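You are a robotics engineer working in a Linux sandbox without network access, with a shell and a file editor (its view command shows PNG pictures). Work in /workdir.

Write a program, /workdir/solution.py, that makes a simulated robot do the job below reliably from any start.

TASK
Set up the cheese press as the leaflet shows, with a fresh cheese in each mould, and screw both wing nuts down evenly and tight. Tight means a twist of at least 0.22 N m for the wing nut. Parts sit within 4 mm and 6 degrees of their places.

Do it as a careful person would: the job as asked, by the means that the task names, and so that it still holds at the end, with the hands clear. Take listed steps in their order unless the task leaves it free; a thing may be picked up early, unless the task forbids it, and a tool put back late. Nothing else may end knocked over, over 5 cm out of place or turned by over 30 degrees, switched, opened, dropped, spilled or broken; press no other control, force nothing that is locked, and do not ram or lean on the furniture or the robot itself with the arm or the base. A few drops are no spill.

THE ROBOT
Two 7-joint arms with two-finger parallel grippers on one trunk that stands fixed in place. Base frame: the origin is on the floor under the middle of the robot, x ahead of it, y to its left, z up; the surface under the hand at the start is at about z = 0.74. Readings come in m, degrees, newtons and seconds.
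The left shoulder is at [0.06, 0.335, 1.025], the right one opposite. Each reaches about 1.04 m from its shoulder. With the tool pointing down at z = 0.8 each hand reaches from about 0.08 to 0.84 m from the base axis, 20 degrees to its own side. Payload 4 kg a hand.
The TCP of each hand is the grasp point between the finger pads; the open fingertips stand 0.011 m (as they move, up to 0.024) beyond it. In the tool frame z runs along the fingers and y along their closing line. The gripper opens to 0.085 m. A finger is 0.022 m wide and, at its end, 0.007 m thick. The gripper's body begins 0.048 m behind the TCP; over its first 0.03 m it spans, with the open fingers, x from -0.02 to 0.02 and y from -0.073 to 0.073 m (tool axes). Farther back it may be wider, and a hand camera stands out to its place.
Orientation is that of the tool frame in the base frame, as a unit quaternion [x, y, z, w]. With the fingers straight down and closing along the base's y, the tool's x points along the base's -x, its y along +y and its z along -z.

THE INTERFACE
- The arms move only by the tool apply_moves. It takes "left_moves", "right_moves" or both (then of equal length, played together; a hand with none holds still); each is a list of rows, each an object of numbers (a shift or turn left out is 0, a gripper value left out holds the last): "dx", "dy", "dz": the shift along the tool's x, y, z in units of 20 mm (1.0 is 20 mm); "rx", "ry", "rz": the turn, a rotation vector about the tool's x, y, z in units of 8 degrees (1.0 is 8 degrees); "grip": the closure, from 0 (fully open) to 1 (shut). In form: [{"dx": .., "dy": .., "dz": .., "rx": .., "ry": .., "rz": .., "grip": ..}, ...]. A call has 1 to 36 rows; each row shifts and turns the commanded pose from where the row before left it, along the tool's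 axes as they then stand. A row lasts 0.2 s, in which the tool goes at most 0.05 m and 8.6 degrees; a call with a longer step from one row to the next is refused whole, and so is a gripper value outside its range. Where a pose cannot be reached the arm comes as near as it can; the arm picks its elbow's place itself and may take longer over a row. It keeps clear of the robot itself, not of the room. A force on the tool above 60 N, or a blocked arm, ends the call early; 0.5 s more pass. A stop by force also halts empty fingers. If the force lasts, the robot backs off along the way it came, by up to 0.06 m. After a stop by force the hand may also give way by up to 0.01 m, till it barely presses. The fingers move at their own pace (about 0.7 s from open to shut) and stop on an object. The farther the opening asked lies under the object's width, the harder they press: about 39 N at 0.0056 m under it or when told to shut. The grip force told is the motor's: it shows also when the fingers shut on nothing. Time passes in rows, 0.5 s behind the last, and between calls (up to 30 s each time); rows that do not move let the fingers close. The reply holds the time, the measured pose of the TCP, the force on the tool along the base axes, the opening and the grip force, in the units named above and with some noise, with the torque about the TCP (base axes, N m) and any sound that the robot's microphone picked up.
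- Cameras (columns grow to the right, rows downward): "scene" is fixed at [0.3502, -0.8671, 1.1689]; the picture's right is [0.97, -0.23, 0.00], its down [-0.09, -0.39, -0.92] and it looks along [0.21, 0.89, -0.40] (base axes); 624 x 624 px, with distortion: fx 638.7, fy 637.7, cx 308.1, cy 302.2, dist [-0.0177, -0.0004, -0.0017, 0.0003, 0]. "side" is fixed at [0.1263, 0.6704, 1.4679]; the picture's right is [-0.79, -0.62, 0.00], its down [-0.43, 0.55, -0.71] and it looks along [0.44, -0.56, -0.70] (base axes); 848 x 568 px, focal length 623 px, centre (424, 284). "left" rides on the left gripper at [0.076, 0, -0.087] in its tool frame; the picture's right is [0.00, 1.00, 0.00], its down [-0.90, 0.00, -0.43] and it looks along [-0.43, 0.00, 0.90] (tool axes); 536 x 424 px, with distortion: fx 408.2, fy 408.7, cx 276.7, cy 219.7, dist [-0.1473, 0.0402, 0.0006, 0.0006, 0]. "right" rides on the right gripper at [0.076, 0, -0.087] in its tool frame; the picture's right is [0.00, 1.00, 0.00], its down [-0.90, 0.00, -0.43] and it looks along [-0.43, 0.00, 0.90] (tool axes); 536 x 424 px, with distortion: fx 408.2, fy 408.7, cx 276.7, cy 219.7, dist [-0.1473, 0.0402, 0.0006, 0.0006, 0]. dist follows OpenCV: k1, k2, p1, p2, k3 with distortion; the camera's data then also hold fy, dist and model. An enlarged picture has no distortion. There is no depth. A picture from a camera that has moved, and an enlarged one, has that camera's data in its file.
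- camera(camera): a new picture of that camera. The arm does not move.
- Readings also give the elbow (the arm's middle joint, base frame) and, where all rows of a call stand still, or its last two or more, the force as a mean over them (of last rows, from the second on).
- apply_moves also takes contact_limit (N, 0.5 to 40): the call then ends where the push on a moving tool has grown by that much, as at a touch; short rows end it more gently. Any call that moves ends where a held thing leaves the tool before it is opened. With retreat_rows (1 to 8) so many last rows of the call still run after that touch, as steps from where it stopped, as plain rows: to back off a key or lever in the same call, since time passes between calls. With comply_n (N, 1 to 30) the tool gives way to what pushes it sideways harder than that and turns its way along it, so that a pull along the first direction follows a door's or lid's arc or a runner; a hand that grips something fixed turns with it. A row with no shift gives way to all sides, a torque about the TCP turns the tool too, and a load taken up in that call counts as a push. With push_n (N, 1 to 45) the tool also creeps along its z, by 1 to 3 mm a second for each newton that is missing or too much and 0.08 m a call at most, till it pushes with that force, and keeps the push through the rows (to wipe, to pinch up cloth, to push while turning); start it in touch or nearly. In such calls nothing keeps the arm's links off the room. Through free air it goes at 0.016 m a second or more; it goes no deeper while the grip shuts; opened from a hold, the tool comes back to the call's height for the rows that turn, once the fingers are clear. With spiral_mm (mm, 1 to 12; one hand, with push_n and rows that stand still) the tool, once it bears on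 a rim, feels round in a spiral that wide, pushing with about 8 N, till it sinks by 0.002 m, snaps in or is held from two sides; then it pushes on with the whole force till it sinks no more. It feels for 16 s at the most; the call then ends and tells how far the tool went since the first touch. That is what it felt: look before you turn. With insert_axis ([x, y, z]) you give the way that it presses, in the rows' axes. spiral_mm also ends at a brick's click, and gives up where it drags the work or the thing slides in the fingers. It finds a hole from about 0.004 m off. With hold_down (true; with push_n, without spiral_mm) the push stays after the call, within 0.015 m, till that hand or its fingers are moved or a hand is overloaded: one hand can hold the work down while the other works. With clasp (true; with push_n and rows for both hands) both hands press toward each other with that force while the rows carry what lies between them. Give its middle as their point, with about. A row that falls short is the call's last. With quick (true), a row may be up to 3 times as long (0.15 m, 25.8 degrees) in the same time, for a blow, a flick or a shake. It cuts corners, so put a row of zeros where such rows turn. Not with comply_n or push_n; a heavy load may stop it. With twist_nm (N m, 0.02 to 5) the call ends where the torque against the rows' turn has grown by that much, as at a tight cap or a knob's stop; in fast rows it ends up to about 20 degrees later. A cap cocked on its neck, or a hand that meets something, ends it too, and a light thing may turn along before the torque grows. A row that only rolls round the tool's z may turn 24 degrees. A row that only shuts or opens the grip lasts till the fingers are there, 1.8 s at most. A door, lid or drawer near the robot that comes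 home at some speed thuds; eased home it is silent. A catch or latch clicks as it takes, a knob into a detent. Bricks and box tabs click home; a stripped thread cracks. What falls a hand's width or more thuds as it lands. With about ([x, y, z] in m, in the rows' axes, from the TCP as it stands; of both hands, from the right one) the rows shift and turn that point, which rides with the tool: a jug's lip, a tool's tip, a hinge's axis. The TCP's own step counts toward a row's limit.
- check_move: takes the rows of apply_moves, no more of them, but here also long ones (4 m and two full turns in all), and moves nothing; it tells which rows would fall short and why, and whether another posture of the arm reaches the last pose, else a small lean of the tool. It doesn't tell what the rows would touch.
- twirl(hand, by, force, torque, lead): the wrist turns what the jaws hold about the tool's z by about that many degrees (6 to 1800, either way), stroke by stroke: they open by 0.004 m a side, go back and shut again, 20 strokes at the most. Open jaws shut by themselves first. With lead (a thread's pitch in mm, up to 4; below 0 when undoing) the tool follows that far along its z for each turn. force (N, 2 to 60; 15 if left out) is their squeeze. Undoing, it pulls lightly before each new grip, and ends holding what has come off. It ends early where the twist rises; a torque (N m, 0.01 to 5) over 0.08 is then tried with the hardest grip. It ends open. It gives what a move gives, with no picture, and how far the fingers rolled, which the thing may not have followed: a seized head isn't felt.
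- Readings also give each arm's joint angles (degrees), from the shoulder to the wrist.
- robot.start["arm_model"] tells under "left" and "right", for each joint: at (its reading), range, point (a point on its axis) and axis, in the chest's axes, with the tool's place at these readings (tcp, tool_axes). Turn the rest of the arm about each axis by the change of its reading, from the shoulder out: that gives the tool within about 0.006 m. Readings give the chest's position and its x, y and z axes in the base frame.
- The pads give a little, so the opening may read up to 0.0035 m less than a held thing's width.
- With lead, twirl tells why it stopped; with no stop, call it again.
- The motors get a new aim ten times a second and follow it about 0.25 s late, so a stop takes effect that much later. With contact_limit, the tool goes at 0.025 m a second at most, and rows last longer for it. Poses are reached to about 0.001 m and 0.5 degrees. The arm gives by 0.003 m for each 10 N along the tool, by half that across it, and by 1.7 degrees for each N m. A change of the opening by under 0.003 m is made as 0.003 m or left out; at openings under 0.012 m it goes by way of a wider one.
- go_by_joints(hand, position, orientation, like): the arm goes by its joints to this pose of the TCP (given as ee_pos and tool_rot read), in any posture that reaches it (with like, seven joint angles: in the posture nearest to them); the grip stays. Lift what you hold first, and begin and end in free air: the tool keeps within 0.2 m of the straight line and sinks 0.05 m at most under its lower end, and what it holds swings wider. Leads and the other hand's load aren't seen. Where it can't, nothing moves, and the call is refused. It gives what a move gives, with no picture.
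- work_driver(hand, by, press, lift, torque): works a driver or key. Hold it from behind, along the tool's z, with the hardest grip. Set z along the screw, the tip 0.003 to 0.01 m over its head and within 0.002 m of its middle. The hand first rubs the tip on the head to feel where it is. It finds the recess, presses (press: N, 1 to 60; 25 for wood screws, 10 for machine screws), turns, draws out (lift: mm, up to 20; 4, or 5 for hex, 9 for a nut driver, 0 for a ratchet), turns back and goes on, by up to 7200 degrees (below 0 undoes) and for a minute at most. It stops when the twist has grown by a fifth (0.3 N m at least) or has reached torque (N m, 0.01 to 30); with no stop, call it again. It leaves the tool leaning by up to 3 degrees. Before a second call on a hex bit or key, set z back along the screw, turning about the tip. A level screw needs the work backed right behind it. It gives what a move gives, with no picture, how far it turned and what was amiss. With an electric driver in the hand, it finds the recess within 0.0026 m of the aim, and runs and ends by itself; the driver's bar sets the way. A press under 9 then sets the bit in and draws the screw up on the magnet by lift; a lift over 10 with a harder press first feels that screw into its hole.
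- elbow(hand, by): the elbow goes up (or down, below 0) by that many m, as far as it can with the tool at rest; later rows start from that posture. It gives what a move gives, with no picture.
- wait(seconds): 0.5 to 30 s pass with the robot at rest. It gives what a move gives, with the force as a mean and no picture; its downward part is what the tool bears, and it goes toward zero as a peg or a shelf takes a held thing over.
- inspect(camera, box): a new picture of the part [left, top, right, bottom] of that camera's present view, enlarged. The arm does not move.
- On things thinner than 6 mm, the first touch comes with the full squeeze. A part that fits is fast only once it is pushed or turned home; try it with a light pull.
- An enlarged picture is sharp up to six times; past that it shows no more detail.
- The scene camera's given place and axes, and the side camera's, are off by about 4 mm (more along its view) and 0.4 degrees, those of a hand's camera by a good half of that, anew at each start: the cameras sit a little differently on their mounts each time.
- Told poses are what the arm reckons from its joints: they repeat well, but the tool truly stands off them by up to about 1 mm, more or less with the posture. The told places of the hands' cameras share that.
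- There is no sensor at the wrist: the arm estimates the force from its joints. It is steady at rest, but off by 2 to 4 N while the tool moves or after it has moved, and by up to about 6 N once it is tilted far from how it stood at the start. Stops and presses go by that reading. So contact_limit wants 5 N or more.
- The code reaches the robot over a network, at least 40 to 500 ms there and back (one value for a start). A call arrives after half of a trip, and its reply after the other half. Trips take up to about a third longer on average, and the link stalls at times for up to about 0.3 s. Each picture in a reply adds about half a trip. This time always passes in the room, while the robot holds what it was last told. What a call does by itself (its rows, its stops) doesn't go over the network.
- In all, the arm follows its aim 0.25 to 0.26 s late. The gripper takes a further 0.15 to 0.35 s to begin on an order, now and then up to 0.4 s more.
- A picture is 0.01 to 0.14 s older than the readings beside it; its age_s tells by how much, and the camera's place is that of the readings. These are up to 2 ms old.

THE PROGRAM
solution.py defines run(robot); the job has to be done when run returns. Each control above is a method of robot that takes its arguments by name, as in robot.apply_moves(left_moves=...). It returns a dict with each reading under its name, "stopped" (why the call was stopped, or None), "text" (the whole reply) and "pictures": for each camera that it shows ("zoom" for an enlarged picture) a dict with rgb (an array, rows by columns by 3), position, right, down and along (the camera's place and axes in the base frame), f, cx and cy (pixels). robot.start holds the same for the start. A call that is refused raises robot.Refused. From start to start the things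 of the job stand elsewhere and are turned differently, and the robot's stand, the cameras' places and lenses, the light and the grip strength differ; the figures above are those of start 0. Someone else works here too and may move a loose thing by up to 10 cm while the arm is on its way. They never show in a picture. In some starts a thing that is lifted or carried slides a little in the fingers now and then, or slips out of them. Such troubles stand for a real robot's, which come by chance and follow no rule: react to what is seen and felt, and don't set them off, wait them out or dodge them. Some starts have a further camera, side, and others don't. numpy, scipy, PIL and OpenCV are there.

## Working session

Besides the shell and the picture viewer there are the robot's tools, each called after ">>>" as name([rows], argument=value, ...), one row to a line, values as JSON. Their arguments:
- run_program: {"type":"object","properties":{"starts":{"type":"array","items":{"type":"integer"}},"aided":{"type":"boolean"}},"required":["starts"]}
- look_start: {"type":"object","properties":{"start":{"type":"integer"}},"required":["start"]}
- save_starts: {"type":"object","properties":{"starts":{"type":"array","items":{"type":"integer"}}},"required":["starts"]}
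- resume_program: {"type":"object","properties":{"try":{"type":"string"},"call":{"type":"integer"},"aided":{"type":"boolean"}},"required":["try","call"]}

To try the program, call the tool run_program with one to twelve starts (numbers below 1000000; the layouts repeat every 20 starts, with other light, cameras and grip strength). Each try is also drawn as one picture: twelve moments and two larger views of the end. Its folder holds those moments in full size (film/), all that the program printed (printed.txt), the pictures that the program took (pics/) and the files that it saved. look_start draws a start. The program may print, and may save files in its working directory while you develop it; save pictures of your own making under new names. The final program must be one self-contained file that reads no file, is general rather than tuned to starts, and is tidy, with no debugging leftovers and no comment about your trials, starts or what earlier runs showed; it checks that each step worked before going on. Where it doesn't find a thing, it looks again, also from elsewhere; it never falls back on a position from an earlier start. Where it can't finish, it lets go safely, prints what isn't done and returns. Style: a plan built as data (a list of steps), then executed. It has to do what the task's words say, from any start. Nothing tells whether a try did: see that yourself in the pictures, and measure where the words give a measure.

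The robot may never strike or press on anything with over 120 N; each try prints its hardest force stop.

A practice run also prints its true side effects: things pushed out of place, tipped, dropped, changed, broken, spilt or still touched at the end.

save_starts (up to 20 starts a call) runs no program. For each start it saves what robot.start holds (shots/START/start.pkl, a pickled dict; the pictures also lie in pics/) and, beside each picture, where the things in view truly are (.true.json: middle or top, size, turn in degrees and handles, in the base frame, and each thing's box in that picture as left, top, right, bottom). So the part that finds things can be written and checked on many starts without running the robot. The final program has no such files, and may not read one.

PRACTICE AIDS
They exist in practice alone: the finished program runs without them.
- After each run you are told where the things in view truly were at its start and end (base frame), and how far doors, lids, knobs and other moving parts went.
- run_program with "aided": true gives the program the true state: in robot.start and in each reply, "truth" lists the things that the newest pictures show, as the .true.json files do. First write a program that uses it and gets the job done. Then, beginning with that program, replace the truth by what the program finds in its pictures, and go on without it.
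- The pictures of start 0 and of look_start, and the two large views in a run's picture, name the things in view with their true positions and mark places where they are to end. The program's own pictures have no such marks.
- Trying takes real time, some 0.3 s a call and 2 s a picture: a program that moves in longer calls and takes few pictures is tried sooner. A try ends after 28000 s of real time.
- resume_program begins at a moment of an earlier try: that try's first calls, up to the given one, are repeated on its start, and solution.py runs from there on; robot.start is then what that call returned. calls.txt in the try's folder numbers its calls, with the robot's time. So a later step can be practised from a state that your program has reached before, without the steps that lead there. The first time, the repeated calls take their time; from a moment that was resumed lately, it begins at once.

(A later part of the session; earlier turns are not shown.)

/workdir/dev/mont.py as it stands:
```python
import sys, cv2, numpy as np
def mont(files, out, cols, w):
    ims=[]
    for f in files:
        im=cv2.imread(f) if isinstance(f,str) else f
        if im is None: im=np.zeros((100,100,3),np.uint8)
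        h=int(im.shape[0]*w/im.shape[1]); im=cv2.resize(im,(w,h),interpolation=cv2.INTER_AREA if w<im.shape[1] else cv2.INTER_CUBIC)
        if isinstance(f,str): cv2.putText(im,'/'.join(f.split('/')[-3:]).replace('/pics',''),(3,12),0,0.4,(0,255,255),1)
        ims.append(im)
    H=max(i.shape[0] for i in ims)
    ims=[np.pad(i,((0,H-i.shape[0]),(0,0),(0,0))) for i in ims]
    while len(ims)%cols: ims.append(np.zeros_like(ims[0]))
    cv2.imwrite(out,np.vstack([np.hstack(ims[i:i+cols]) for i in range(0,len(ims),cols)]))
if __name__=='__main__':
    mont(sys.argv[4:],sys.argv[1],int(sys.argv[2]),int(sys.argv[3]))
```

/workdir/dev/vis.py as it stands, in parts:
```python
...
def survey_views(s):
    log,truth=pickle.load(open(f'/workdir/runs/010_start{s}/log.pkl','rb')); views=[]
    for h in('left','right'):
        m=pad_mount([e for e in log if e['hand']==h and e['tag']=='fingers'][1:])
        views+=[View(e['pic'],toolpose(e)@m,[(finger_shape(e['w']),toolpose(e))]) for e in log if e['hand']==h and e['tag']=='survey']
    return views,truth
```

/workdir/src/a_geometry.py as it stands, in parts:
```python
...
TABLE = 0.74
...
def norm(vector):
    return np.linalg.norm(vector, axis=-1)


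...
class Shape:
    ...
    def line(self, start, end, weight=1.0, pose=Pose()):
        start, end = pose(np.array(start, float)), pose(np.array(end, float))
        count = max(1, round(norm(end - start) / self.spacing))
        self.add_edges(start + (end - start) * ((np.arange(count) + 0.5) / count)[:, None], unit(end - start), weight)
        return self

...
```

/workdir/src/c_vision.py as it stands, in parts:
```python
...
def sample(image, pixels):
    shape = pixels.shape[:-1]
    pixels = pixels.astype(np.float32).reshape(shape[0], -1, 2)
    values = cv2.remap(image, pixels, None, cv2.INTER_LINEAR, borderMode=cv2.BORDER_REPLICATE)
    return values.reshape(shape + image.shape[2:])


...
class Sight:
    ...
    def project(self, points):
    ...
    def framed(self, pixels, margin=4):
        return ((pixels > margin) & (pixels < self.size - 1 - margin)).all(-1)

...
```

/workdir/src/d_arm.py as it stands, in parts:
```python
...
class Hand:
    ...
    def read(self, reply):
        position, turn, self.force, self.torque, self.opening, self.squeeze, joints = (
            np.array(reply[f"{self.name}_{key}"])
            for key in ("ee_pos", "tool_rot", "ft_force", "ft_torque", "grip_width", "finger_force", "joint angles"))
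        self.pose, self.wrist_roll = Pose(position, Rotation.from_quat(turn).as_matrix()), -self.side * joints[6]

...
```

```bash
cd /workdir && tail -n +8 runs/022_start16/log.txt | cut -c1-200; echo; tail -n +5 runs/022_start7/log.txt | cut -c1-200
```

```text
31 80s    #12 locate whey pan q 0.61 seen 0.57 doubt 0.17 dist 198 moved (-0.5 0.3 0.0) (0.0 0.0 -0.5) err(-0.2 0.5 0.0) dyaw -0.5 tilt 0.0/0
32 85s    feel off (0.1 0.2 -0.8) rot (0.1 0.1 -0.1) F [ 0.6  0.4 -1.5]
34 88s    held 0.0027 32.1
36 92s    #13 check_hold whey pan q 0.58 seen 0.26 doubt 0.70 dist 154 moved (-0.0 0.8 -1.1) (-1.0 0.1 0.2) err(0.0 1.0 0.1) dyaw 0.4 tilt 1.1/1
36 92s    #13 check_hold whey pan q 0.60 seen 0.29 doubt 0.73 dist 154 moved (0.1 0.1 -2.3) (-2.6 0.2 -0.0) err(0.2 0.6 -1.1) dyaw 0.3 tilt 2.7/1
36 92s    #13 locate base q 0.50 seen 0.40 doubt 0.22 dist 303 moved (-0.7 0.3 0.0) (0.0 0.0 0.1) err(-0.8 1.0 0.5) dyaw 0.2 tilt 0.0/0
38 95s    #14 check_hold whey pan q 0.64 seen 0.24 doubt 0.68 dist 155 moved (0.1 0.0 -0.3) (0.0 -0.0 -0.1) err(1.1 1.0 -0.8) dyaw 0.3 tilt 0.3/1
38 95s    #14 check_hold whey pan q 0.65 seen 0.24 doubt 0.82 dist 155 moved (0.1 0.3 -0.5) (0.5 -0.0 -0.1) err(1.2 1.2 -1.0) dyaw 0.3 tilt 0.8/1
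38 95s    #14 locate base q 0.62 seen 0.29 doubt 0.23 dist 296 moved (0.2 -0.1 0.0) (0.0 0.0 0.1) err(-0.6 0.9 0.5) dyaw 0.3 tilt 0.0/0
40 105s    feel off (-0.0 -0.2 0.5) rot (-0.1 -0.0 -0.1) F [-1.6  0.8 -3.1]
41 105s    #15 check_hold whey pan q 0.69 seen 0.24 doubt 0.68 dist 155 moved (-0.4 0.0 0.3) (0.2 -0.0 -0.2) err(0.0 1.4 -0.2) dyaw 0.1 tilt 0.1/1
41 105s    #15 check_hold whey pan q 0.73 seen 0.25 doubt 0.84 dist 155 moved (-0.4 -0.1 0.3) (-0.0 0.0 -0.2) err(0.0 1.3 -0.2) dyaw 0.1 tilt 0.1/1
45 109s    #16 confirm whey pan q 0.69 seen 0.48 doubt 0.27 dist 179 moved (0.0 -0.2 -0.4) (0.0 0.0 0.2) err(0.1 1.4 -0.4) dyaw 0.2 tilt 0.0/0
45 109s    #16 locate whey pan q 0.67 seen 0.48 doubt 0.17 dist 179 moved (-0.1 -0.2 0.0) (0.0 0.0 0.1) err(-0.0 1.4 0.0) dyaw 0.1 tilt 0.0/0
45 109s DONE 1 fit the whey pan cpu 25
45 109s  pick draining board right cost 0.0 (370 -88 781) yaw -150 lean 0 -> (518 2 811) yaw -155 lean 0 fine
48 122s    #17 locate draining board q 0.60 seen 0.74 doubt 0.13 dist 188 moved (-0.5 -1.0 0.0) (0.0 0.0 -0.1) err(-0.1 0.6 -0.5) dyaw -0.1 tilt 0.0/0
49 126s    feel off (0.9 0.2 -0.1) rot (-0.0 0.1 -0.0) F [-0.9 -2.2 -0.3]
51 128s    held 0.0135 37.3
53 133s    #18 check_hold draining board q 0.59 seen 0.57 doubt 0.28 dist 150 moved (0.1 0.1 -0.5) (-0.1 0.3 0.3) err(-0.2 0.3 -1.0) dyaw 0.4 tilt 0.3/0
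53 133s    #18 check_hold draining board q 0.59 seen 0.56 doubt 0.29 dist 150 moved (0.1 0.1 -0.5) (-0.2 0.3 0.4) err(-0.2 0.3 -1.0) dyaw 0.4 tilt 0.4/0
53 133s    #18 locate whey pan q 0.67 seen 0.47 doubt 0.24 dist 290 moved (-0.6 -0.1 0.0) (0.0 0.0 -0.2) err(-0.6 1.4 0.0) dyaw -0.1 tilt 0.0/0
55 137s    #19 check_hold draining board q 0.61 seen 0.56 doubt 0.28 dist 150 moved (0.0 0.0 -0.0) (0.0 -0.0 0.1) err(0.2 0.4 -1.0) dyaw 0.1 tilt 0.4/0
55 137s    #19 check_hold draining board q 0.60 seen 0.56 doubt 0.29 dist 150 moved (0.1 -0.0 -0.2) (0.2 -0.5 0.0) err(0.1 0.3 -1.3) dyaw 0.1 tilt 0.1/0
55 137s    #19 locate whey pan q 0.73 seen 0.36 doubt 0.21 dist 166 moved (-0.1 -0.5 0.0) (0.0 0.0 0.3) err(-0.8 0.9 0.0) dyaw 0.2 tilt 0.0/0
57 142s    feel off (0.6 0.0 -0.1) rot (0.2 -0.0 -0.0) F [-0.2 -1.6 -1.9]
58 142s    #20 check_hold draining board q 0.67 seen 0.57 doubt 0.24 dist 150 moved (0.3 -0.0 0.2) (0.2 -0.3 0.2) err(0.3 0.7 -0.5) dyaw 0.3 tilt 0.3/1
58 142s    #20 check_hold draining board q 0.67 seen 0.57 doubt 0.25 dist 150 moved (0.3 -0.0 0.3) (0.2 -0.4 0.2) err(0.4 0.7 -0.5) dyaw 0.3 tilt 0.4/1
59 144s    feel off (0.5 0.3 0.3) rot (0.1 -0.1 -0.0) F [ 1.2 -1.1 -1.4]
60 144s    #21 check_hold draining board q 0.60 seen 0.55 doubt 0.29 dist 150 moved (-0.4 -0.1 -0.2) (-0.3 0.6 0.4) err(0.0 0.7 -0.6) dyaw -0.3 tilt 0.4/0
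60 144s    #21 check_hold draining board q 0.56 seen 0.55 doubt 0.31 dist 150 moved (-0.3 -0.1 -0.4) (-0.1 0.1 0.4) err(0.0 0.7 -0.9) dyaw -0.3 tilt 0.2/0
64 149s    #22 confirm draining board q 0.60 seen 0.70 doubt 0.22 dist 176 moved (-0.5 0.7 0.1) (0.0 0.0 -0.1) err(0.1 0.9 -0.4) dyaw -0.3 tilt 0.0/0
64 149s    #22 locate draining board q 0.61 seen 0.68 doubt 0.12 dist 176 moved (-0.5 0.7 0.0) (0.0 0.0 -0.0) err(0.1 0.9 -0.5) dyaw -0.3 tilt 0.0/0
64 149s DONE 2 fit the draining board cpu 28
64 149s  pick mould left cost 0.6 (367 379 784) yaw -165 lean 0 -> (514 -43 822) yaw 116 lean 0 fine
67 160s    #23 locate mould q 0.78 seen 0.97 doubt 0.10 dist 179 moved (-0.7 -0.0 0.0) (0.0 0.0 0.0) err(0.0 -0.3 0.0) tilt 0.0/0
68 164s    feel off (0.3 0.0 0.1) rot (0.1 0.0 -0.1) F [-0.6  0.5 -1. ]
70 167s    held 0.0599 36.6
72 173s    #24 check_hold mould q 0.77 seen 0.91 doubt 0.22 dist 147 moved (0.1 -0.2 -0.3) (-0.2 -0.1 0.0) err(-0.5 0.4 0.4) tilt 0.1/0
72 173s    #24 check_hold mould q 0.77 seen 0.90 doubt 0.23 dist 147 moved (0.1 -0.2 -0.3) (-0.2 -0.1 0.0) err(-0.5 0.4 0.4) tilt 0.1/0
72 173s    #24 locate draining board q 0.58 seen 0.61 doubt 0.19 dist 281 moved (-0.5 -0.6 0.0) (0.0 0.0 0.4) err(-0.4 0.3 -0.5) dyaw 0.1 tilt 0.0/0
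74 176s    #25 check_hold mould q 0.79 seen 0.91 doubt 0.22 dist 148 moved (-0.0 0.0 -0.0) (0.0 0.0 0.0) err(-0.6 -0.2 -0.2) tilt 0.1/0
74 176s    #25 check_hold mould q 0.79 seen 0.91 doubt 0.22 dist 148 moved (-0.0 0.0 -0.0) (0.0 0.0 0.0) err(-0.6 -0.2 -0.2) tilt 0.1/0
74 176s    #25 locate draining board q 0.62 seen 0.43 doubt 0.15 dist 182 moved (0.4 0.1 0.0) (0.0 0.0 -0.4) err(0.0 0.4 -0.5) dyaw -0.3 tilt 0.0/0
76 182s    feel off (-0.2 0.2 0.3) rot (-0.2 -0.1 0.2) F [ 0.3  1.9 -0.7]
77 182s    #26 check_hold mould q 0.77 seen 0.83 doubt 0.25 dist 148 moved (0.1 -0.1 0.0) (-0.1 -0.1 0.0) err(-0.5 0.1 0.1) tilt 0.2/0
77 182s    #26 check_hold mould q 0.76 seen 0.91 doubt 0.24 dist 148 moved (0.1 -0.2 0.1) (-0.2 -0.1 0.0) err(-0.5 0.1 0.2) tilt 0.3/0
81 186s    #27 confirm mould q 0.73 seen 0.85 doubt 0.24 dist 174 moved (-0.1 0.0 -0.1) (0.0 0.0 0.0) err(-0.6 0.5 -0.1) tilt 0.0/0
81 186s    #27 locate mould q 0.72 seen 0.97 doubt 0.10 dist 174 moved (-0.1 -0.1 0.0) (0.0 0.0 0.0) err(-0.6 0.4 0.0) tilt 0.0/0
81 186s DONE 3 fit the right mould cpu 30
81 186s  pick mould left cost 1.0 (319 291 785) yaw 165 lean 10 -> (521 47 823) yaw 116 lean 10 fine
83 192s    #28 locate mould q 0.80 seen 0.96 doubt 0.10 dist 175 moved (-0.8 0.5 0.0) (0.0 0.0 0.0) err(-0.6 0.4 0.0) tilt 0.0/0
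84 196s    feel off (0.6 0.2 0.3) rot (-0.0 0.2 0.0) F [-1.6 -0.2 -2. ]
86 199s    held 0.0597 36.8
88 204s    #29 check_hold mould q 0.82 seen 0.89 doubt 0.23 dist 146 moved (0.1 -0.3 -0.3) (-0.3 -0.1 0.0) err(0.1 0.8 0.5) tilt 0.2/0
88 204s    #29 check_hold mould q 0.82 seen 0.90 doubt 0.23 dist 146 moved (0.1 -0.3 -0.3) (-0.3 -0.1 0.0) err(0.1 0.8 0.5) tilt 0.2/0
88 204s    #29 locate draining board q 0.60 seen 0.40 doubt 0.34 dist 260 moved (0.5 0.3 0.0) (0.0 0.0 1.2) err(0.5 0.7 -0.5) dyaw 0.9 tilt 0.0/0
90 207s    #30 check_hold mould q 0.83 seen 0.90 doubt 0.22 dist 146 moved (0.0 -0.0 -0.0) (-0.0 -0.0 -0.0) err(0.3 0.6 -0.1) tilt 0.3/0
90 207s    #30 check_hold mould q 0.83 seen 0.90 doubt 0.23 dist 146 moved (0.0 -0.0 -0.0) (-0.0 -0.0 -0.0) err(0.3 0.6 -0.1) tilt 0.3/0
90 207s    #30 locate draining board q 0.69 seen 0.36 doubt 0.21 dist 147 moved (-0.3 0.0 0.0) (0.0 0.0 -1.0) err(0.3 0.7 -0.5) dyaw -0.1 tilt 0.0/0
91 210s    feel off (0.5 -0.5 0.7) rot (0.0 -0.2 -0.1) F [-0.4  1.3  0.1]
92 210s    #31 check_hold mould q 0.81 seen 0.87 doubt 0.25 dist 146 moved (0.0 -0.0 0.0) (-0.0 -0.0 -0.0) err(0.0 0.1 0.0) tilt 0.2/0
92 210s    #31 check_hold mould q 0.81 seen 0.87 doubt 0.26 dist 146 moved (0.0 -0.0 0.0) (-0.0 -0.0 -0.0) err(0.0 0.1 0.0) tilt 0.2/0
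96 214s    #32 confirm mould q 0.79 seen 0.94 doubt 0.24 dist 170 moved (-0.1 0.2 0.0) (0.0 0.0 0.0) err(0.1 0.3 0.0) tilt 0.0/0
96 214s    #32 locate mould q 0.79 seen 0.94 doubt 0.10 dist 170 moved (-0.1 0.2 0.0) (0.0 0.0 0.0) err(0.1 0.3 0.0) tilt 0.0/0
96 214s DONE 4 fit the left mould cpu 31

28 45s  stock base:(2.0 1.0 0.5) leafle:) crossb:(-1.8 1.8 0.0) whey p:(1.7 0.8 0.0) draini:(-1.2 1.8 -0.5) mould:(-0.3 -0.5 0.0) cheese:(0.6 1.2 1.0) follow:(0.0 0.1 -0.5) pusher:(-1.3 1.3 0.0) washe
28 45s DONE 0 find the parts cpu 24
28 45s  pick whey pan left cost 0.3 (465 146 771) yaw 82 lean 0 -> (651 60 797) yaw 94 lean 0 fine
31 77s    #12 locate whey pan q 0.52 seen 0.58 doubt 0.17 dist 199 moved (-1.4 0.7 0.0) (0.0 0.0 0.5) err(0.3 1.5 0.0) dyaw 0.7 tilt 0.0/0
32 81s    feel off (0.6 0.5 -0.5) rot (0.2 0.2 -0.0) F [ 0.9  1.1 -1. ]
34 84s    held 0.0028 23.5
36 89s    #13 check_hold whey pan q 0.66 seen 0.27 doubt 0.59 dist 157 moved (-0.0 1.2 -1.6) (-0.7 -0.0 0.3) err(0.0 2.8 -1.5) dyaw 0.2 tilt 6.1/6
36 89s    #13 check_hold whey pan q 0.61 seen 0.25 doubt 0.76 dist 157 moved (0.1 2.5 -2.2) (-0.8 -0.1 0.1) err(0.2 4.2 -2.1) dyaw -0.0 tilt 6.2/6
36 89s    #13 locate base q 0.52 seen 0.41 doubt 0.21 dist 309 moved (-1.5 -0.5 0.0) (0.0 0.0 0.1) err(0.5 0.5 0.5) dyaw 0.1 tilt 0.0/0
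38 91s    #14 check_hold whey pan q 0.65 seen 0.28 doubt 0.62 dist 159 moved (-0.3 -0.0 0.2) (0.1 0.0 -0.2) err(-0.0 2.8 -1.2) dyaw 0.1 tilt 0.1/1
38 91s    #14 check_hold whey pan q 0.62 seen 0.26 doubt 0.75 dist 159 moved (-0.0 0.2 -0.2) (0.3 0.0 -0.0) err(0.2 2.9 -1.6) dyaw 0.3 tilt 0.3/1
38 91s    #14 locate base q 0.59 seen 0.34 doubt 0.21 dist 298 moved (-0.1 0.0 0.0) (0.0 0.0 -0.1) err(0.4 0.5 0.5) dyaw -0.1 tilt 0.0/0
40 100s    feel off (0.6 1.4 -0.5) rot (-0.0 -0.2 0.2) F [ 1.5  0.5 -1.2]
41 100s    #15 check_hold whey pan q 0.70 seen 0.27 doubt 0.56 dist 159 moved (0.0 -1.1 0.1) (-0.1 -0.0 -0.0) err(0.2 1.9 -1.1) dyaw 0.1 tilt 0.3/0
41 100s    #15 check_hold whey pan q 0.70 seen 0.26 doubt 0.94 dist 159 moved (0.0 -0.0 -0.1) (0.0 0.0 -0.1) err(0.2 2.9 -1.3) dyaw 0.0 tilt 0.2/0
45 104s    #16 confirm whey pan q 0.69 seen 0.47 doubt 0.27 dist 179 moved (0.1 -0.0 -1.6) (0.0 0.0 0.1) err(0.1 2.0 -1.6) dyaw 0.2 tilt 0.0/0
45 104s    #16 locate whey pan q 0.54 seen 0.47 doubt 0.18 dist 179 moved (0.0 -0.1 0.0) (0.0 0.0 -0.0) err(0.0 1.9 0.0) dyaw 0.1 tilt 0.0/0
45 104s DONE 1 fit the whey pan cpu 26
45 104s  pick draining board left cost 0.2 (498 -68 781) yaw 160 lean 0 -> (695 83 811) yaw 154 lean 0 fine
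47 109s    #17 locate draining board q 0.47 seen 0.75 doubt 0.14 dist 185 moved (2.3 0.1 0.0) (0.0 0.0 0.4) err(1.0 1.8 -0.5) dyaw 0.4 tilt 0.0/0
48 113s    feel off (-0.3 1.3 -0.7) rot (0.1 0.3 0.0) F [ 1.3  2.  -0.8]
50 115s    held 0.0132 27.9
52 119s    #18 check_hold draining board q 0.43 seen 0.56 doubt 0.28 dist 147 moved (-0.1 0.5 -1.3) (0.1 0.2 -3.6) err(0.8 0.9 -1.6) dyaw 0.6 tilt 0.2/0
52 119s    #18 check_hold draining board q 0.51 seen 0.57 doubt 0.27 dist 147 moved (-0.6 0.5 -2.0) (-0.1 -0.3 -4.2) err(0.2 1.0 -2.3) dyaw 0.1 tilt 0.3/0
52 119s    #18 locate whey pan q 0.70 seen 0.47 doubt 0.23 dist 286 moved (0.2 -0.6 0.0) (0.0 0.0 0.2) err(0.2 1.3 0.0) dyaw 0.3 tilt 0.0/0
54 123s    #19 check_hold draining board q 0.59 seen 0.56 doubt 0.26 dist 149 moved (-0.1 -0.0 0.5) (0.3 0.8 -0.2) err(0.1 1.8 -2.2) dyaw 0.0 tilt 1.0/1
54 123s    #19 check_hold draining board q 0.59 seen 0.56 doubt 0.28 dist 149 moved (-0.0 -0.0 0.6) (0.3 0.7 -0.1) err(0.2 1.8 -2.2) dyaw 0.1 tilt 1.0/1
54 123s    #19 locate whey pan q 0.59 seen 0.30 doubt 0.24 dist 162 moved (-0.1 1.0 0.0) (0.0 0.0 -0.1) err(0.0 2.3 0.0) dyaw 0.2 tilt 0.0/0
56 127s    feel off (0.5 0.7 -0.0) rot (0.2 -0.1 -0.2) F [ 0.5  0.3 -2.4]
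57 127s    #20 check_hold draining board q 0.67 seen 0.56 doubt 0.23 dist 149 moved (0.1 0.0 0.3) (0.1 0.2 0.0) err(-0.2 1.0 -2.1) dyaw 0.1 tilt 0.3/0
57 127s    #20 check_hold draining board q 0.67 seen 0.56 doubt 0.24 dist 149 moved (0.1 0.0 0.4) (0.1 0.3 0.0) err(-0.1 1.0 -2.0) dyaw 0.1 tilt 0.3/0
58 129s    feel off (0.5 0.2 -0.2) rot (0.2 -0.1 -0.2) F [ 1.4  1.  -1.9]
59 129s    #21 check_hold draining board q 0.55 seen 0.52 doubt 0.28 dist 148 moved (-1.1 0.4 -1.1) (0.1 0.4 -0.3) err(-1.1 1.7 -3.2) dyaw -0.3 tilt 0.7/0
59 129s    #21 check_hold draining board q 0.55 seen 0.50 doubt 0.30 dist 148 moved (-1.1 0.4 -1.5) (0.0 0.1 -0.3) err(-1.2 1.8 -3.6) dyaw -0.3 tilt 0.3/0
63 133s    #22 confirm draining board q 0.58 seen 0.67 doubt 0.22 dist 174 moved (0.5 -0.2 -3.6) (0.0 0.0 0.2) err(-0.9 1.9 -4.1) dyaw -0.1 tilt 0.0/0
63 133s    #22 locate draining board q 0.43 seen 0.62 doubt 0.16 dist 174 moved (1.8 -0.6 0.0) (0.0 0.0 0.2) err(0.4 1.5 -0.5) dyaw -0.0 tilt 0.0/0
63 133s DONE 2 fit the draining board cpu 28
63 133s  pick mould left cost 0.4 (475 516 785) yaw -150 lean 10 -> (699 38 823) yaw 139 lean 10 fine
64 140s    stop stopped in row 27 (left hand): the force on the tool passed its limit at 60 N (the readings are F [1.7, 2.6, 0.7] Tz 0.14
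64 140s TROUBLE Trouble the left arm stopped: stopped in row 27 (left hand): the force on the tool passed its limit at 60 N (the readings are from after the stop); the commanded pose is now the measur
65 142s  pick mould left cost 0.4 (474 516 785) yaw 180 lean 10 -> (699 38 823) yaw 139 lean 10 fine
66 145s    stop stopped in row 12 (left hand): the force on the tool passed its limit at 85 N (the readings are F [2.0, -3.3, 1.0] Tz 0.14
66 145s TROUBLE Trouble the left arm stopped: stopped in row 12 (left hand): the force on the tool passed its limit at 85 N (the readings are from after the stop); the commanded pose is now the measur
67 147s  pick mould left cost 0.4 (475 515 785) yaw -120 lean 10 -> (699 38 823) yaw 139 lean 10 fine
69 151s    #23 locate mould q 0.68 seen 0.98 doubt 0.11 dist 189 moved (-0.5 1.4 0.0) (0.0 0.0 0.0) err(-0.8 0.9 0.0) tilt 0.0/0
70 152s    stop stopped in row 4 (left hand): CONTACT F [-1.9, 0.4, 1.4] Tz -0.06
70 152s    feel off (0.9 0.2 36.8) rot (0.2 -0.3 0.1) F [-1.9  0.4  1.4]
70 152s TROUBLE Trouble the fingers met something on their way to the mould
71 154s  pick mould left cost 0.4 (440 325 785) yaw 120 lean 10 -> (699 38 823) yaw 139 lean 10 fine
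73 160s    #24 locate mould q 0.67 seen 0.98 doubt 0.11 dist 188 moved (-0.9 -0.6 0.0) (0.0 0.0 0.0) err(0.3 -0.4 0.0) tilt 0.0/0
74 163s    feel off (-0.7 -0.3 1.4) rot (-0.4 0.3 -0.1) F [-0.7  0.1 -1. ]
76 166s    held 0.06 27.6
78 172s    #25 check_hold mould q 0.71 seen 0.81 doubt 0.24 dist 155 moved (-0.3 0.3 -0.7) (-0.2 -0.2 0.0) err(0.4 1.1 -1.5) tilt 0.6/0
78 172s    #25 check_hold mould q 0.71 seen 0.82 doubt 0.24 dist 155 moved (-0.3 0.3 -0.7) (-0.2 -0.2 0.0) err(0.4 1.1 -1.6) tilt 0.7/0
78 172s    #25 locate draining board q 0.55 seen 0.50 doubt 0.23 dist 299 moved (0.1 -0.4 0.0) (0.0 0.0 0.0) err(0.5 1.1 -0.5) dyaw 0.0 tilt 0.0/0
80 174s    #26 check_hold mould q 0.69 seen 0.83 doubt 0.24 dist 156 moved (-0.0 0.0 -0.1) (-0.0 -0.0 0.0) err(0.3 0.9 -1.3) tilt 0.2/0
80 174s    #26 check_hold mould q 0.69 seen 0.83 doubt 0.25 dist 156 moved (-0.0 0.0 -0.1) (-0.0 -0.0 0.0) err(0.3 0.9 -1.3) tilt 0.2/0
80 174s    #26 locate draining board q 0.52 seen 0.52 doubt 0.16 dist 197 moved (1.1 -2.5 0.0) (0.0 0.0 0.1) err(1.6 -1.4 -0.5) dyaw 0.1 tilt 0.0/0
82 180s    feel off (0.1 -0.3 4.4) rot (-0.2 -0.1 -0.0) F [0.4 1.1 3.3]
83 180s    #27 check_hold mould q 0.67 seen 0.83 doubt 0.24 dist 156 moved (0.0 -0.1 0.0) (-0.1 -0.1 0.0) err(-0.1 0.8 -1.1) tilt 0.4/0
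83 180s    #27 check_hold mould q 0.67 seen 0.83 doubt 0.25 dist 156 moved (0.1 -0.1 0.0) (-0.1 -0.1 0.0) err(-0.1 0.8 -1.1) tilt 0.5/0
83 180s TROUBLE Trouble the mould stays 4.1 mm above its place
86 186s    #28 check_hold mould q 0.71 seen 0.83 doubt 0.24 dist 156 moved (-0.0 0.0 -0.0) (0.0 0.0 -0.0) err(0.5 1.2 -1.2) tilt 0.2/0
86 186s    #28 check_hold mould q 0.71 seen 0.83 doubt 0.24 dist 156 moved (-0.0 0.0 -0.0) (0.0 0.0 -0.0) err(0.5 1.2 -1.2) tilt 0.2/0
86 186s    #28 locate draining board q 0.62 seen 0.54 doubt 0.20 dist 298 moved (-0.7 2.2 0.0) (0.0 0.0 0.0) err(0.9 0.8 -0.5) dyaw 0.1 tilt 0.0/0
88 188s    #29 check_hold mould q 0.69 seen 0.83 doubt 0.24 dist 156 moved (0.0 -0.0 -0.0) (-0.1 -0.1 0.0) err(0.2 1.0 -1.6) tilt 0.3/0
88 188s    #29 check_hold mould q 0.69 seen 0.83 doubt 0.25 dist 156 moved (0.0 -0.0 -0.0) (-0.1 -0.1 0.0) err(0.2 1.0 -1.6) tilt 0.3/0
88 188s    #29 locate draining board q 0.52 seen 0.50 doubt 0.17 dist 197 moved (-0.3 0.2 0.0) (0.0 0.0 -0.1) err(0.6 1.0 -0.5) dyaw -0.0 tilt 0.0/0
90 194s    feel off (-0.2 0.2 0.1) rot (0.2 -0.1 0.0) F [ 1.3 -0.6 -2.4]
91 194s    #30 check_hold mould q 0.68 seen 0.83 doubt 0.24 dist 156 moved (-0.0 -0.0 0.0) (0.0 0.0 0.0) err(0.1 0.9 -1.5) tilt 0.1/0
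91 194s    #30 check_hold mould q 0.68 seen 0.83 doubt 0.25 dist 156 moved (-0.0 -0.0 0.0) (0.0 0.0 0.0) err(0.1 0.9 -1.5) tilt 0.1/0
95 198s    #31 confirm mould q 0.67 seen 0.85 doubt 0.27 dist 184 moved (0.5 -0.2 -1.1) (0.0 0.0 0.0) err(0.2 1.3 -1.1) tilt 0.0/0
95 198s    #31 locate mould q 0.51 seen 0.98 doubt 0.13 dist 184 moved (0.9 -0.7 0.0) (0.0 0.0 0.0) err(0.6 0.8 0.0) tilt 0.0/0
95 198s DONE 3 fit the right mould cpu 33
95 198s  pick mould left cost 0.0 (475 518 784) yaw 150 lean 0 -> (693 129 822) yaw 124 lean 0 fine
96 204s    stop stopped in row 28 (left hand): the force on the tool passed its limit at 70 N (the readings are F [-0.7, -1.7, 2.7] Tz 0.07
96 204s TROUBLE Trouble the left arm stopped: stopped in row 28 (left hand): the force on the tool passed its limit at 70 N (the readings are from after the stop); the commanded pose is now the measur
97 206s  pick mould left cost 0.1 (475 518 784) yaw 120 lean 0 -> (693 129 822) yaw 124 lean 0 fine
99 209s    #32 locate mould q 0.71 seen 0.97 doubt 0.11 dist 180 moved (-0.3 -0.9 0.0) (0.0 0.0 0.0) err(-1.2 0.0 0.0) tilt 0.0/0
100 213s    feel off (-0.1 -0.4 -0.4) rot (-0.4 0.4 0.2) F [ 0.9  1.8 -1.2]
102 216s    held 0.06 27.8
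104 222s    #33 check_hold mould q 0.71 seen 0.78 doubt 0.24 dist 149 moved (-0.2 0.3 -0.6) (-0.1 -0.1 0.0) err(-0.4 1.2 -0.9) tilt 0.7/0
104 222s    #33 check_hold mould q 0.71 seen 0.78 doubt 0.25 dist 149 moved (-0.3 0.3 -0.7) (-0.1 -0.1 0.0) err(-0.5 1.2 -0.9) tilt 0.6/0
104 222s    #33 locate draining board q 0.65 seen 0.48 doubt 0.27 dist 268 moved (1.0 -0.8 0.0) (0.0 0.0 0.7) err(0.6 0.2 -0.5) dyaw 0.7 tilt 0.0/0
106 225s    #34 check_hold mould q 0.71 seen 0.80 doubt 0.24 dist 150 moved (-0.1 0.1 -0.1) (0.1 0.1 -0.0) err(-0.4 1.2 -1.0) tilt 0.3/0
106 225s    #34 check_hold mould q 0.71 seen 0.78 doubt 0.25 dist 150 moved (-0.1 0.1 -0.1) (0.1 0.1 -0.0) err(-0.4 1.3 -1.0) tilt 0.3/0
106 225s    #34 locate draining board q 0.57 seen 0.36 doubt 0.20 dist 156 moved (-0.5 0.8 0.0) (0.0 0.0 -0.3) err(0.1 1.0 -0.5) dyaw 0.4 tilt 0.0/0
107 227s    feel off (-0.1 0.4 0.2) rot (-0.1 0.2 0.2) F [ 1.5  3.4 -1.9]
108 227s    #35 check_hold mould q 0.69 seen 0.78 doubt 0.26 dist 150 moved (0.0 -0.0 0.0) (-0.1 -0.1 0.0) err(-0.5 1.0 -1.3) tilt 0.2/0
108 227s    #35 check_hold mould q 0.69 seen 0.78 doubt 0.27 dist 150 moved (0.1 -0.1 0.0) (-0.1 -0.1 0.0) err(-0.5 0.9 -1.3) tilt 0.2/0
112 231s    #36 confirm mould q 0.69 seen 0.85 doubt 0.26 dist 176 moved (0.1 -0.3 -1.3) (0.0 0.0 0.0) err(-0.6 0.9 -1.3) tilt 0.0/0
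112 231s    #36 locate mould q 0.44 seen 0.97 doubt 0.13 dist 176 moved (0.4 -0.9 0.0) (0.0 0.0 0.0) err(-0.3 0.3 0.0) tilt 0.0/0
112 231s DONE 4 fit the left mould cpu 35
```

View /workdir/runs/022_start7/film.png

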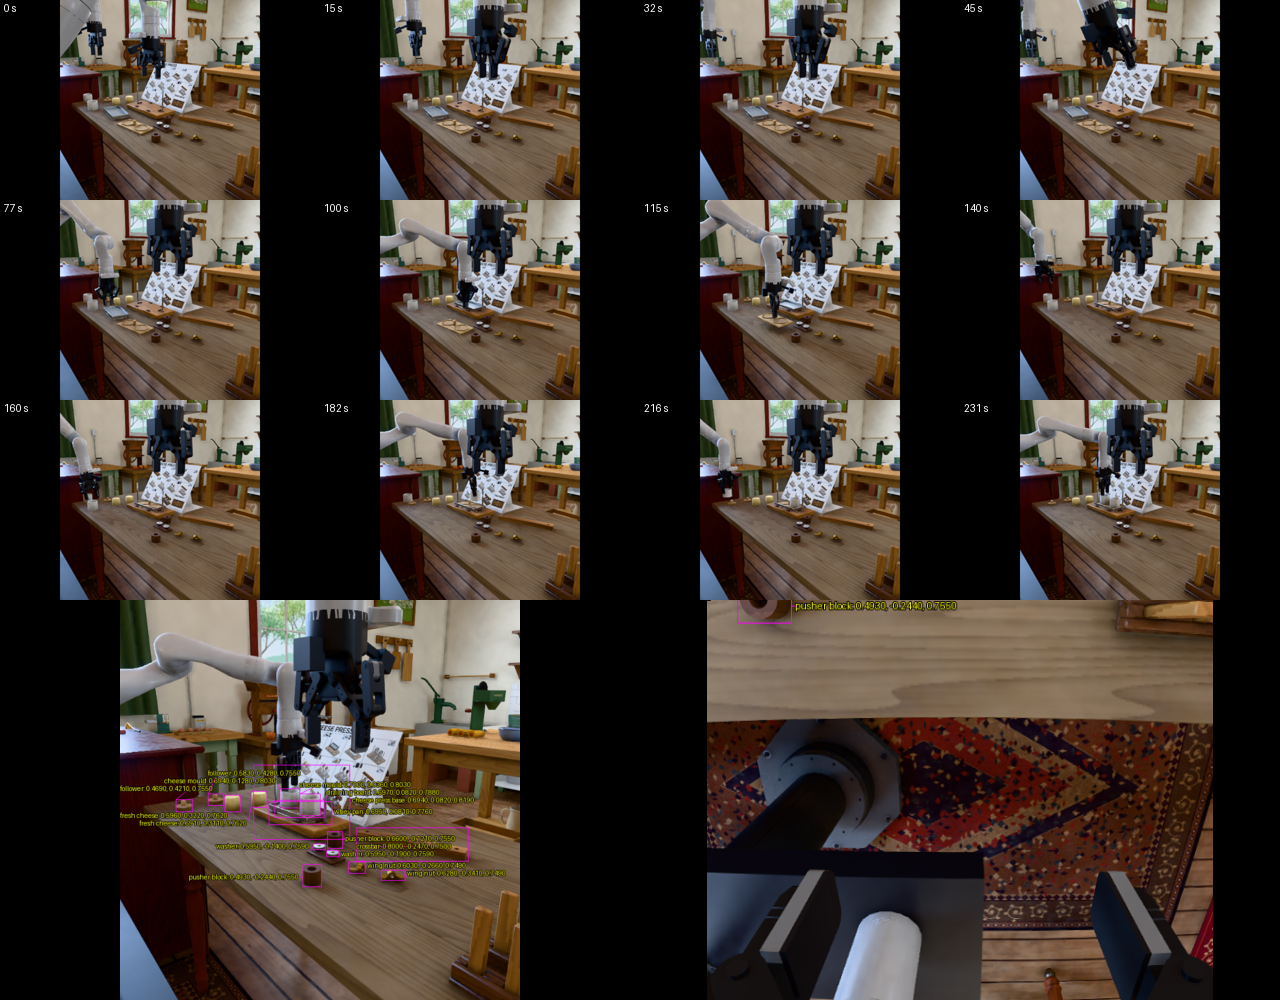

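```bash
cd /workdir && ls runs/022_start7/pics/*.png | head -16 | tr '\n' ' '; python dev/mont.py dev/m1.png 3 530 runs/022_start7/pics/021_left.png runs/022_start7/pics/023_left.png runs/022_start7/pics/000_scene.png runs/022_start16/pics/021_left.png runs/022_start16/pics/023_left.png runs/022_start16/pics/000_scene.png; ls runs/022_start7/film
```

```text
runs/022_start7/pics/000_left.png runs/022_start7/pics/000_right.png runs/022_start7/pics/000_scene.png runs/022_start7/pics/000_side.png runs/022_start7/pics/003_zoom.png runs/022_start7/pics/005_zoom.png runs/022_start7/pics/009_zoom.png runs/022_start7/pics/011_zoom.png runs/022_start7/pics/016_left.png runs/022_start7/pics/018_left.png runs/022_start7/pics/021_left.png runs/022_start7/pics/023_left.png runs/022_start7/pics/027_right.png runs/022_start7/pics/030_right.png runs/022_start7/pics/032_right.png runs/022_start7/pics/035_right.png 00_0s.png
01_15s.png
02_32s.png
03_45s.png
04_77s.png
05_100s.png
06_115s.png
07_140s.png
08_160s.png
09_182s.png
10_216s.png
11_231s.png
```

View /workdir/dev/m1.png

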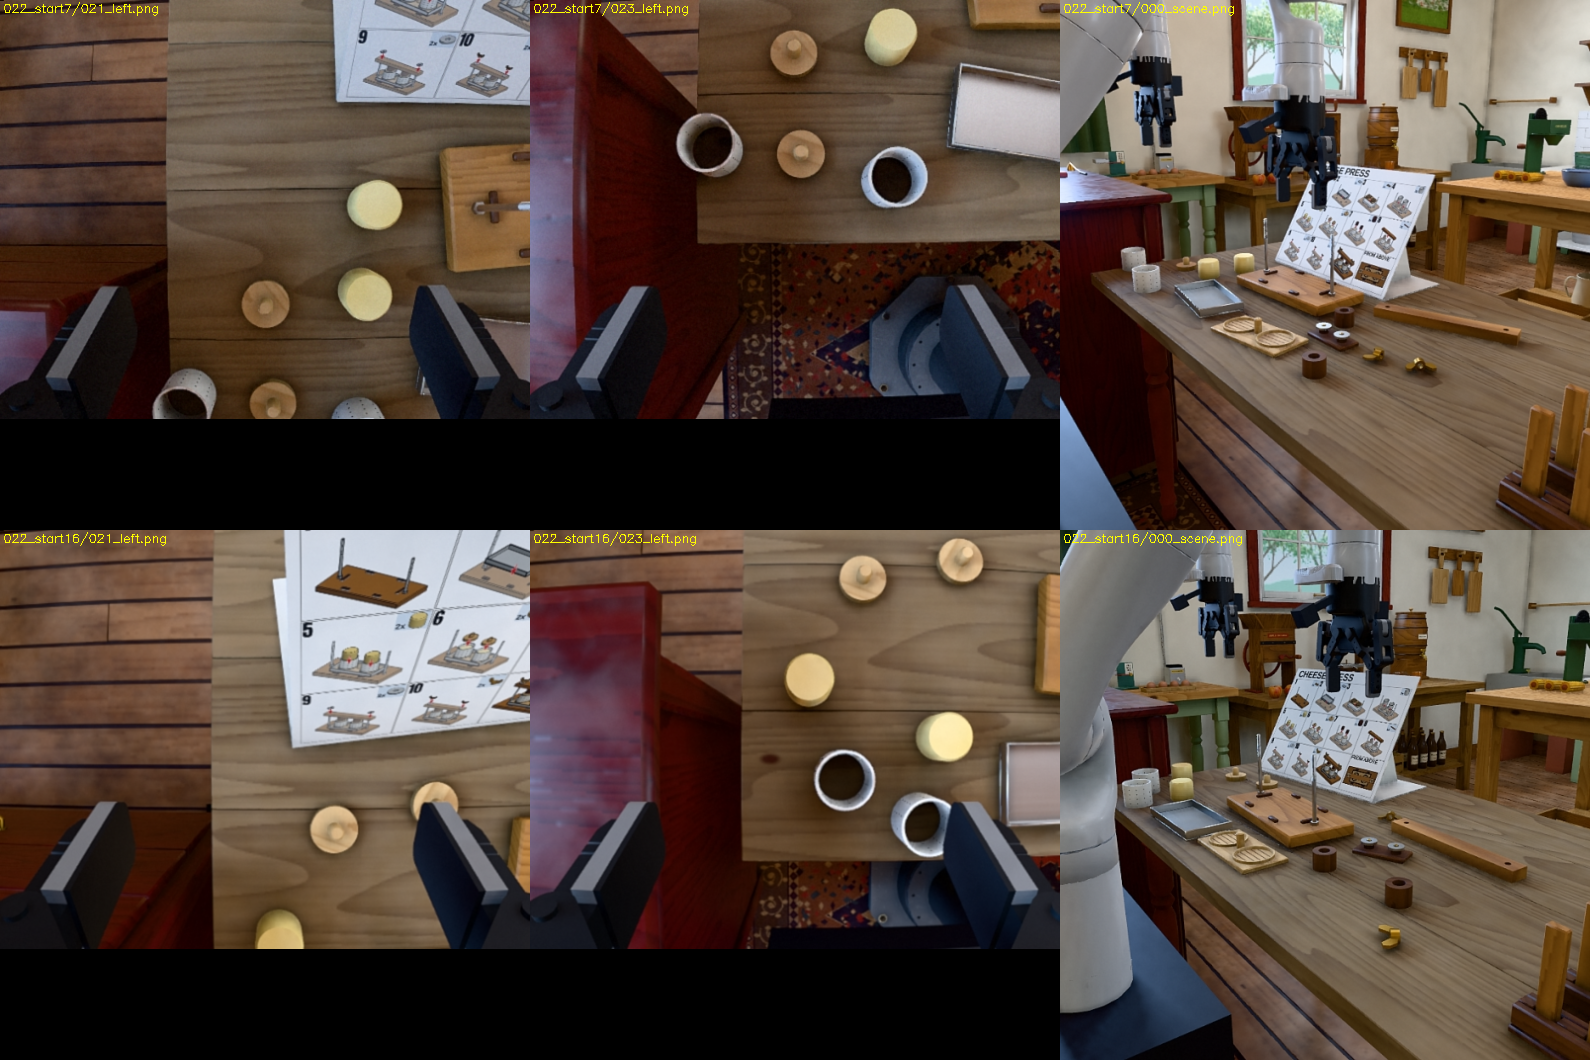

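```bash
cd /workdir && cat > dev/q1.py <<'EOF'
exec(open('/workdir/dev/vis.py').read())
ims=[]
for s in (16,7,0,3,18,10):
    views,truth=survey_views(s)
    xs=np.arange(1.0,0.1,-.002); ys=np.arange(.75,-.8,-.002); G=np.dstack([*np.meshgrid(ys,xs)[::-1],np.full((len(xs),len(ys)),TABLE)])
    tot=np.zeros(G.shape); w=np.zeros(G.shape[:2])
    for v in views:
        px=v.project(G); ok=v.framed(px)&~((px[...,1]>280)&((px[...,0]<140)|(px[...,0]>410))); k=ok/(0.02+norm((px-v.centre)/v.focal)**2)**3
        tot+=sample(v.rgb,px)*k[...,None]; w+=k
    im=np.ascontiguousarray((tot/np.maximum(w,1e-9)[...,None])[:,:,::-1].clip(0,255).astype('u1'))
    for y in np.arange(-.7,.71,.1): cv2.line(im,(int((.75-y)/.002),0),(int((.75-y)/.002),12 if abs(y)>.01 else 30),(0,255,0),1); cv2.putText(im,'%.1f'%y,(int((.75-y)/.002)-10,40),0,.35,(0,255,255))
    cv2.putText(im,str(s),(5,70),0,.8,(0,255,255)); ims.append(im)
mont(ims,'dev/m1.png',2,775)
EOF
python dev/q1.py
```

```text
(no output)
```

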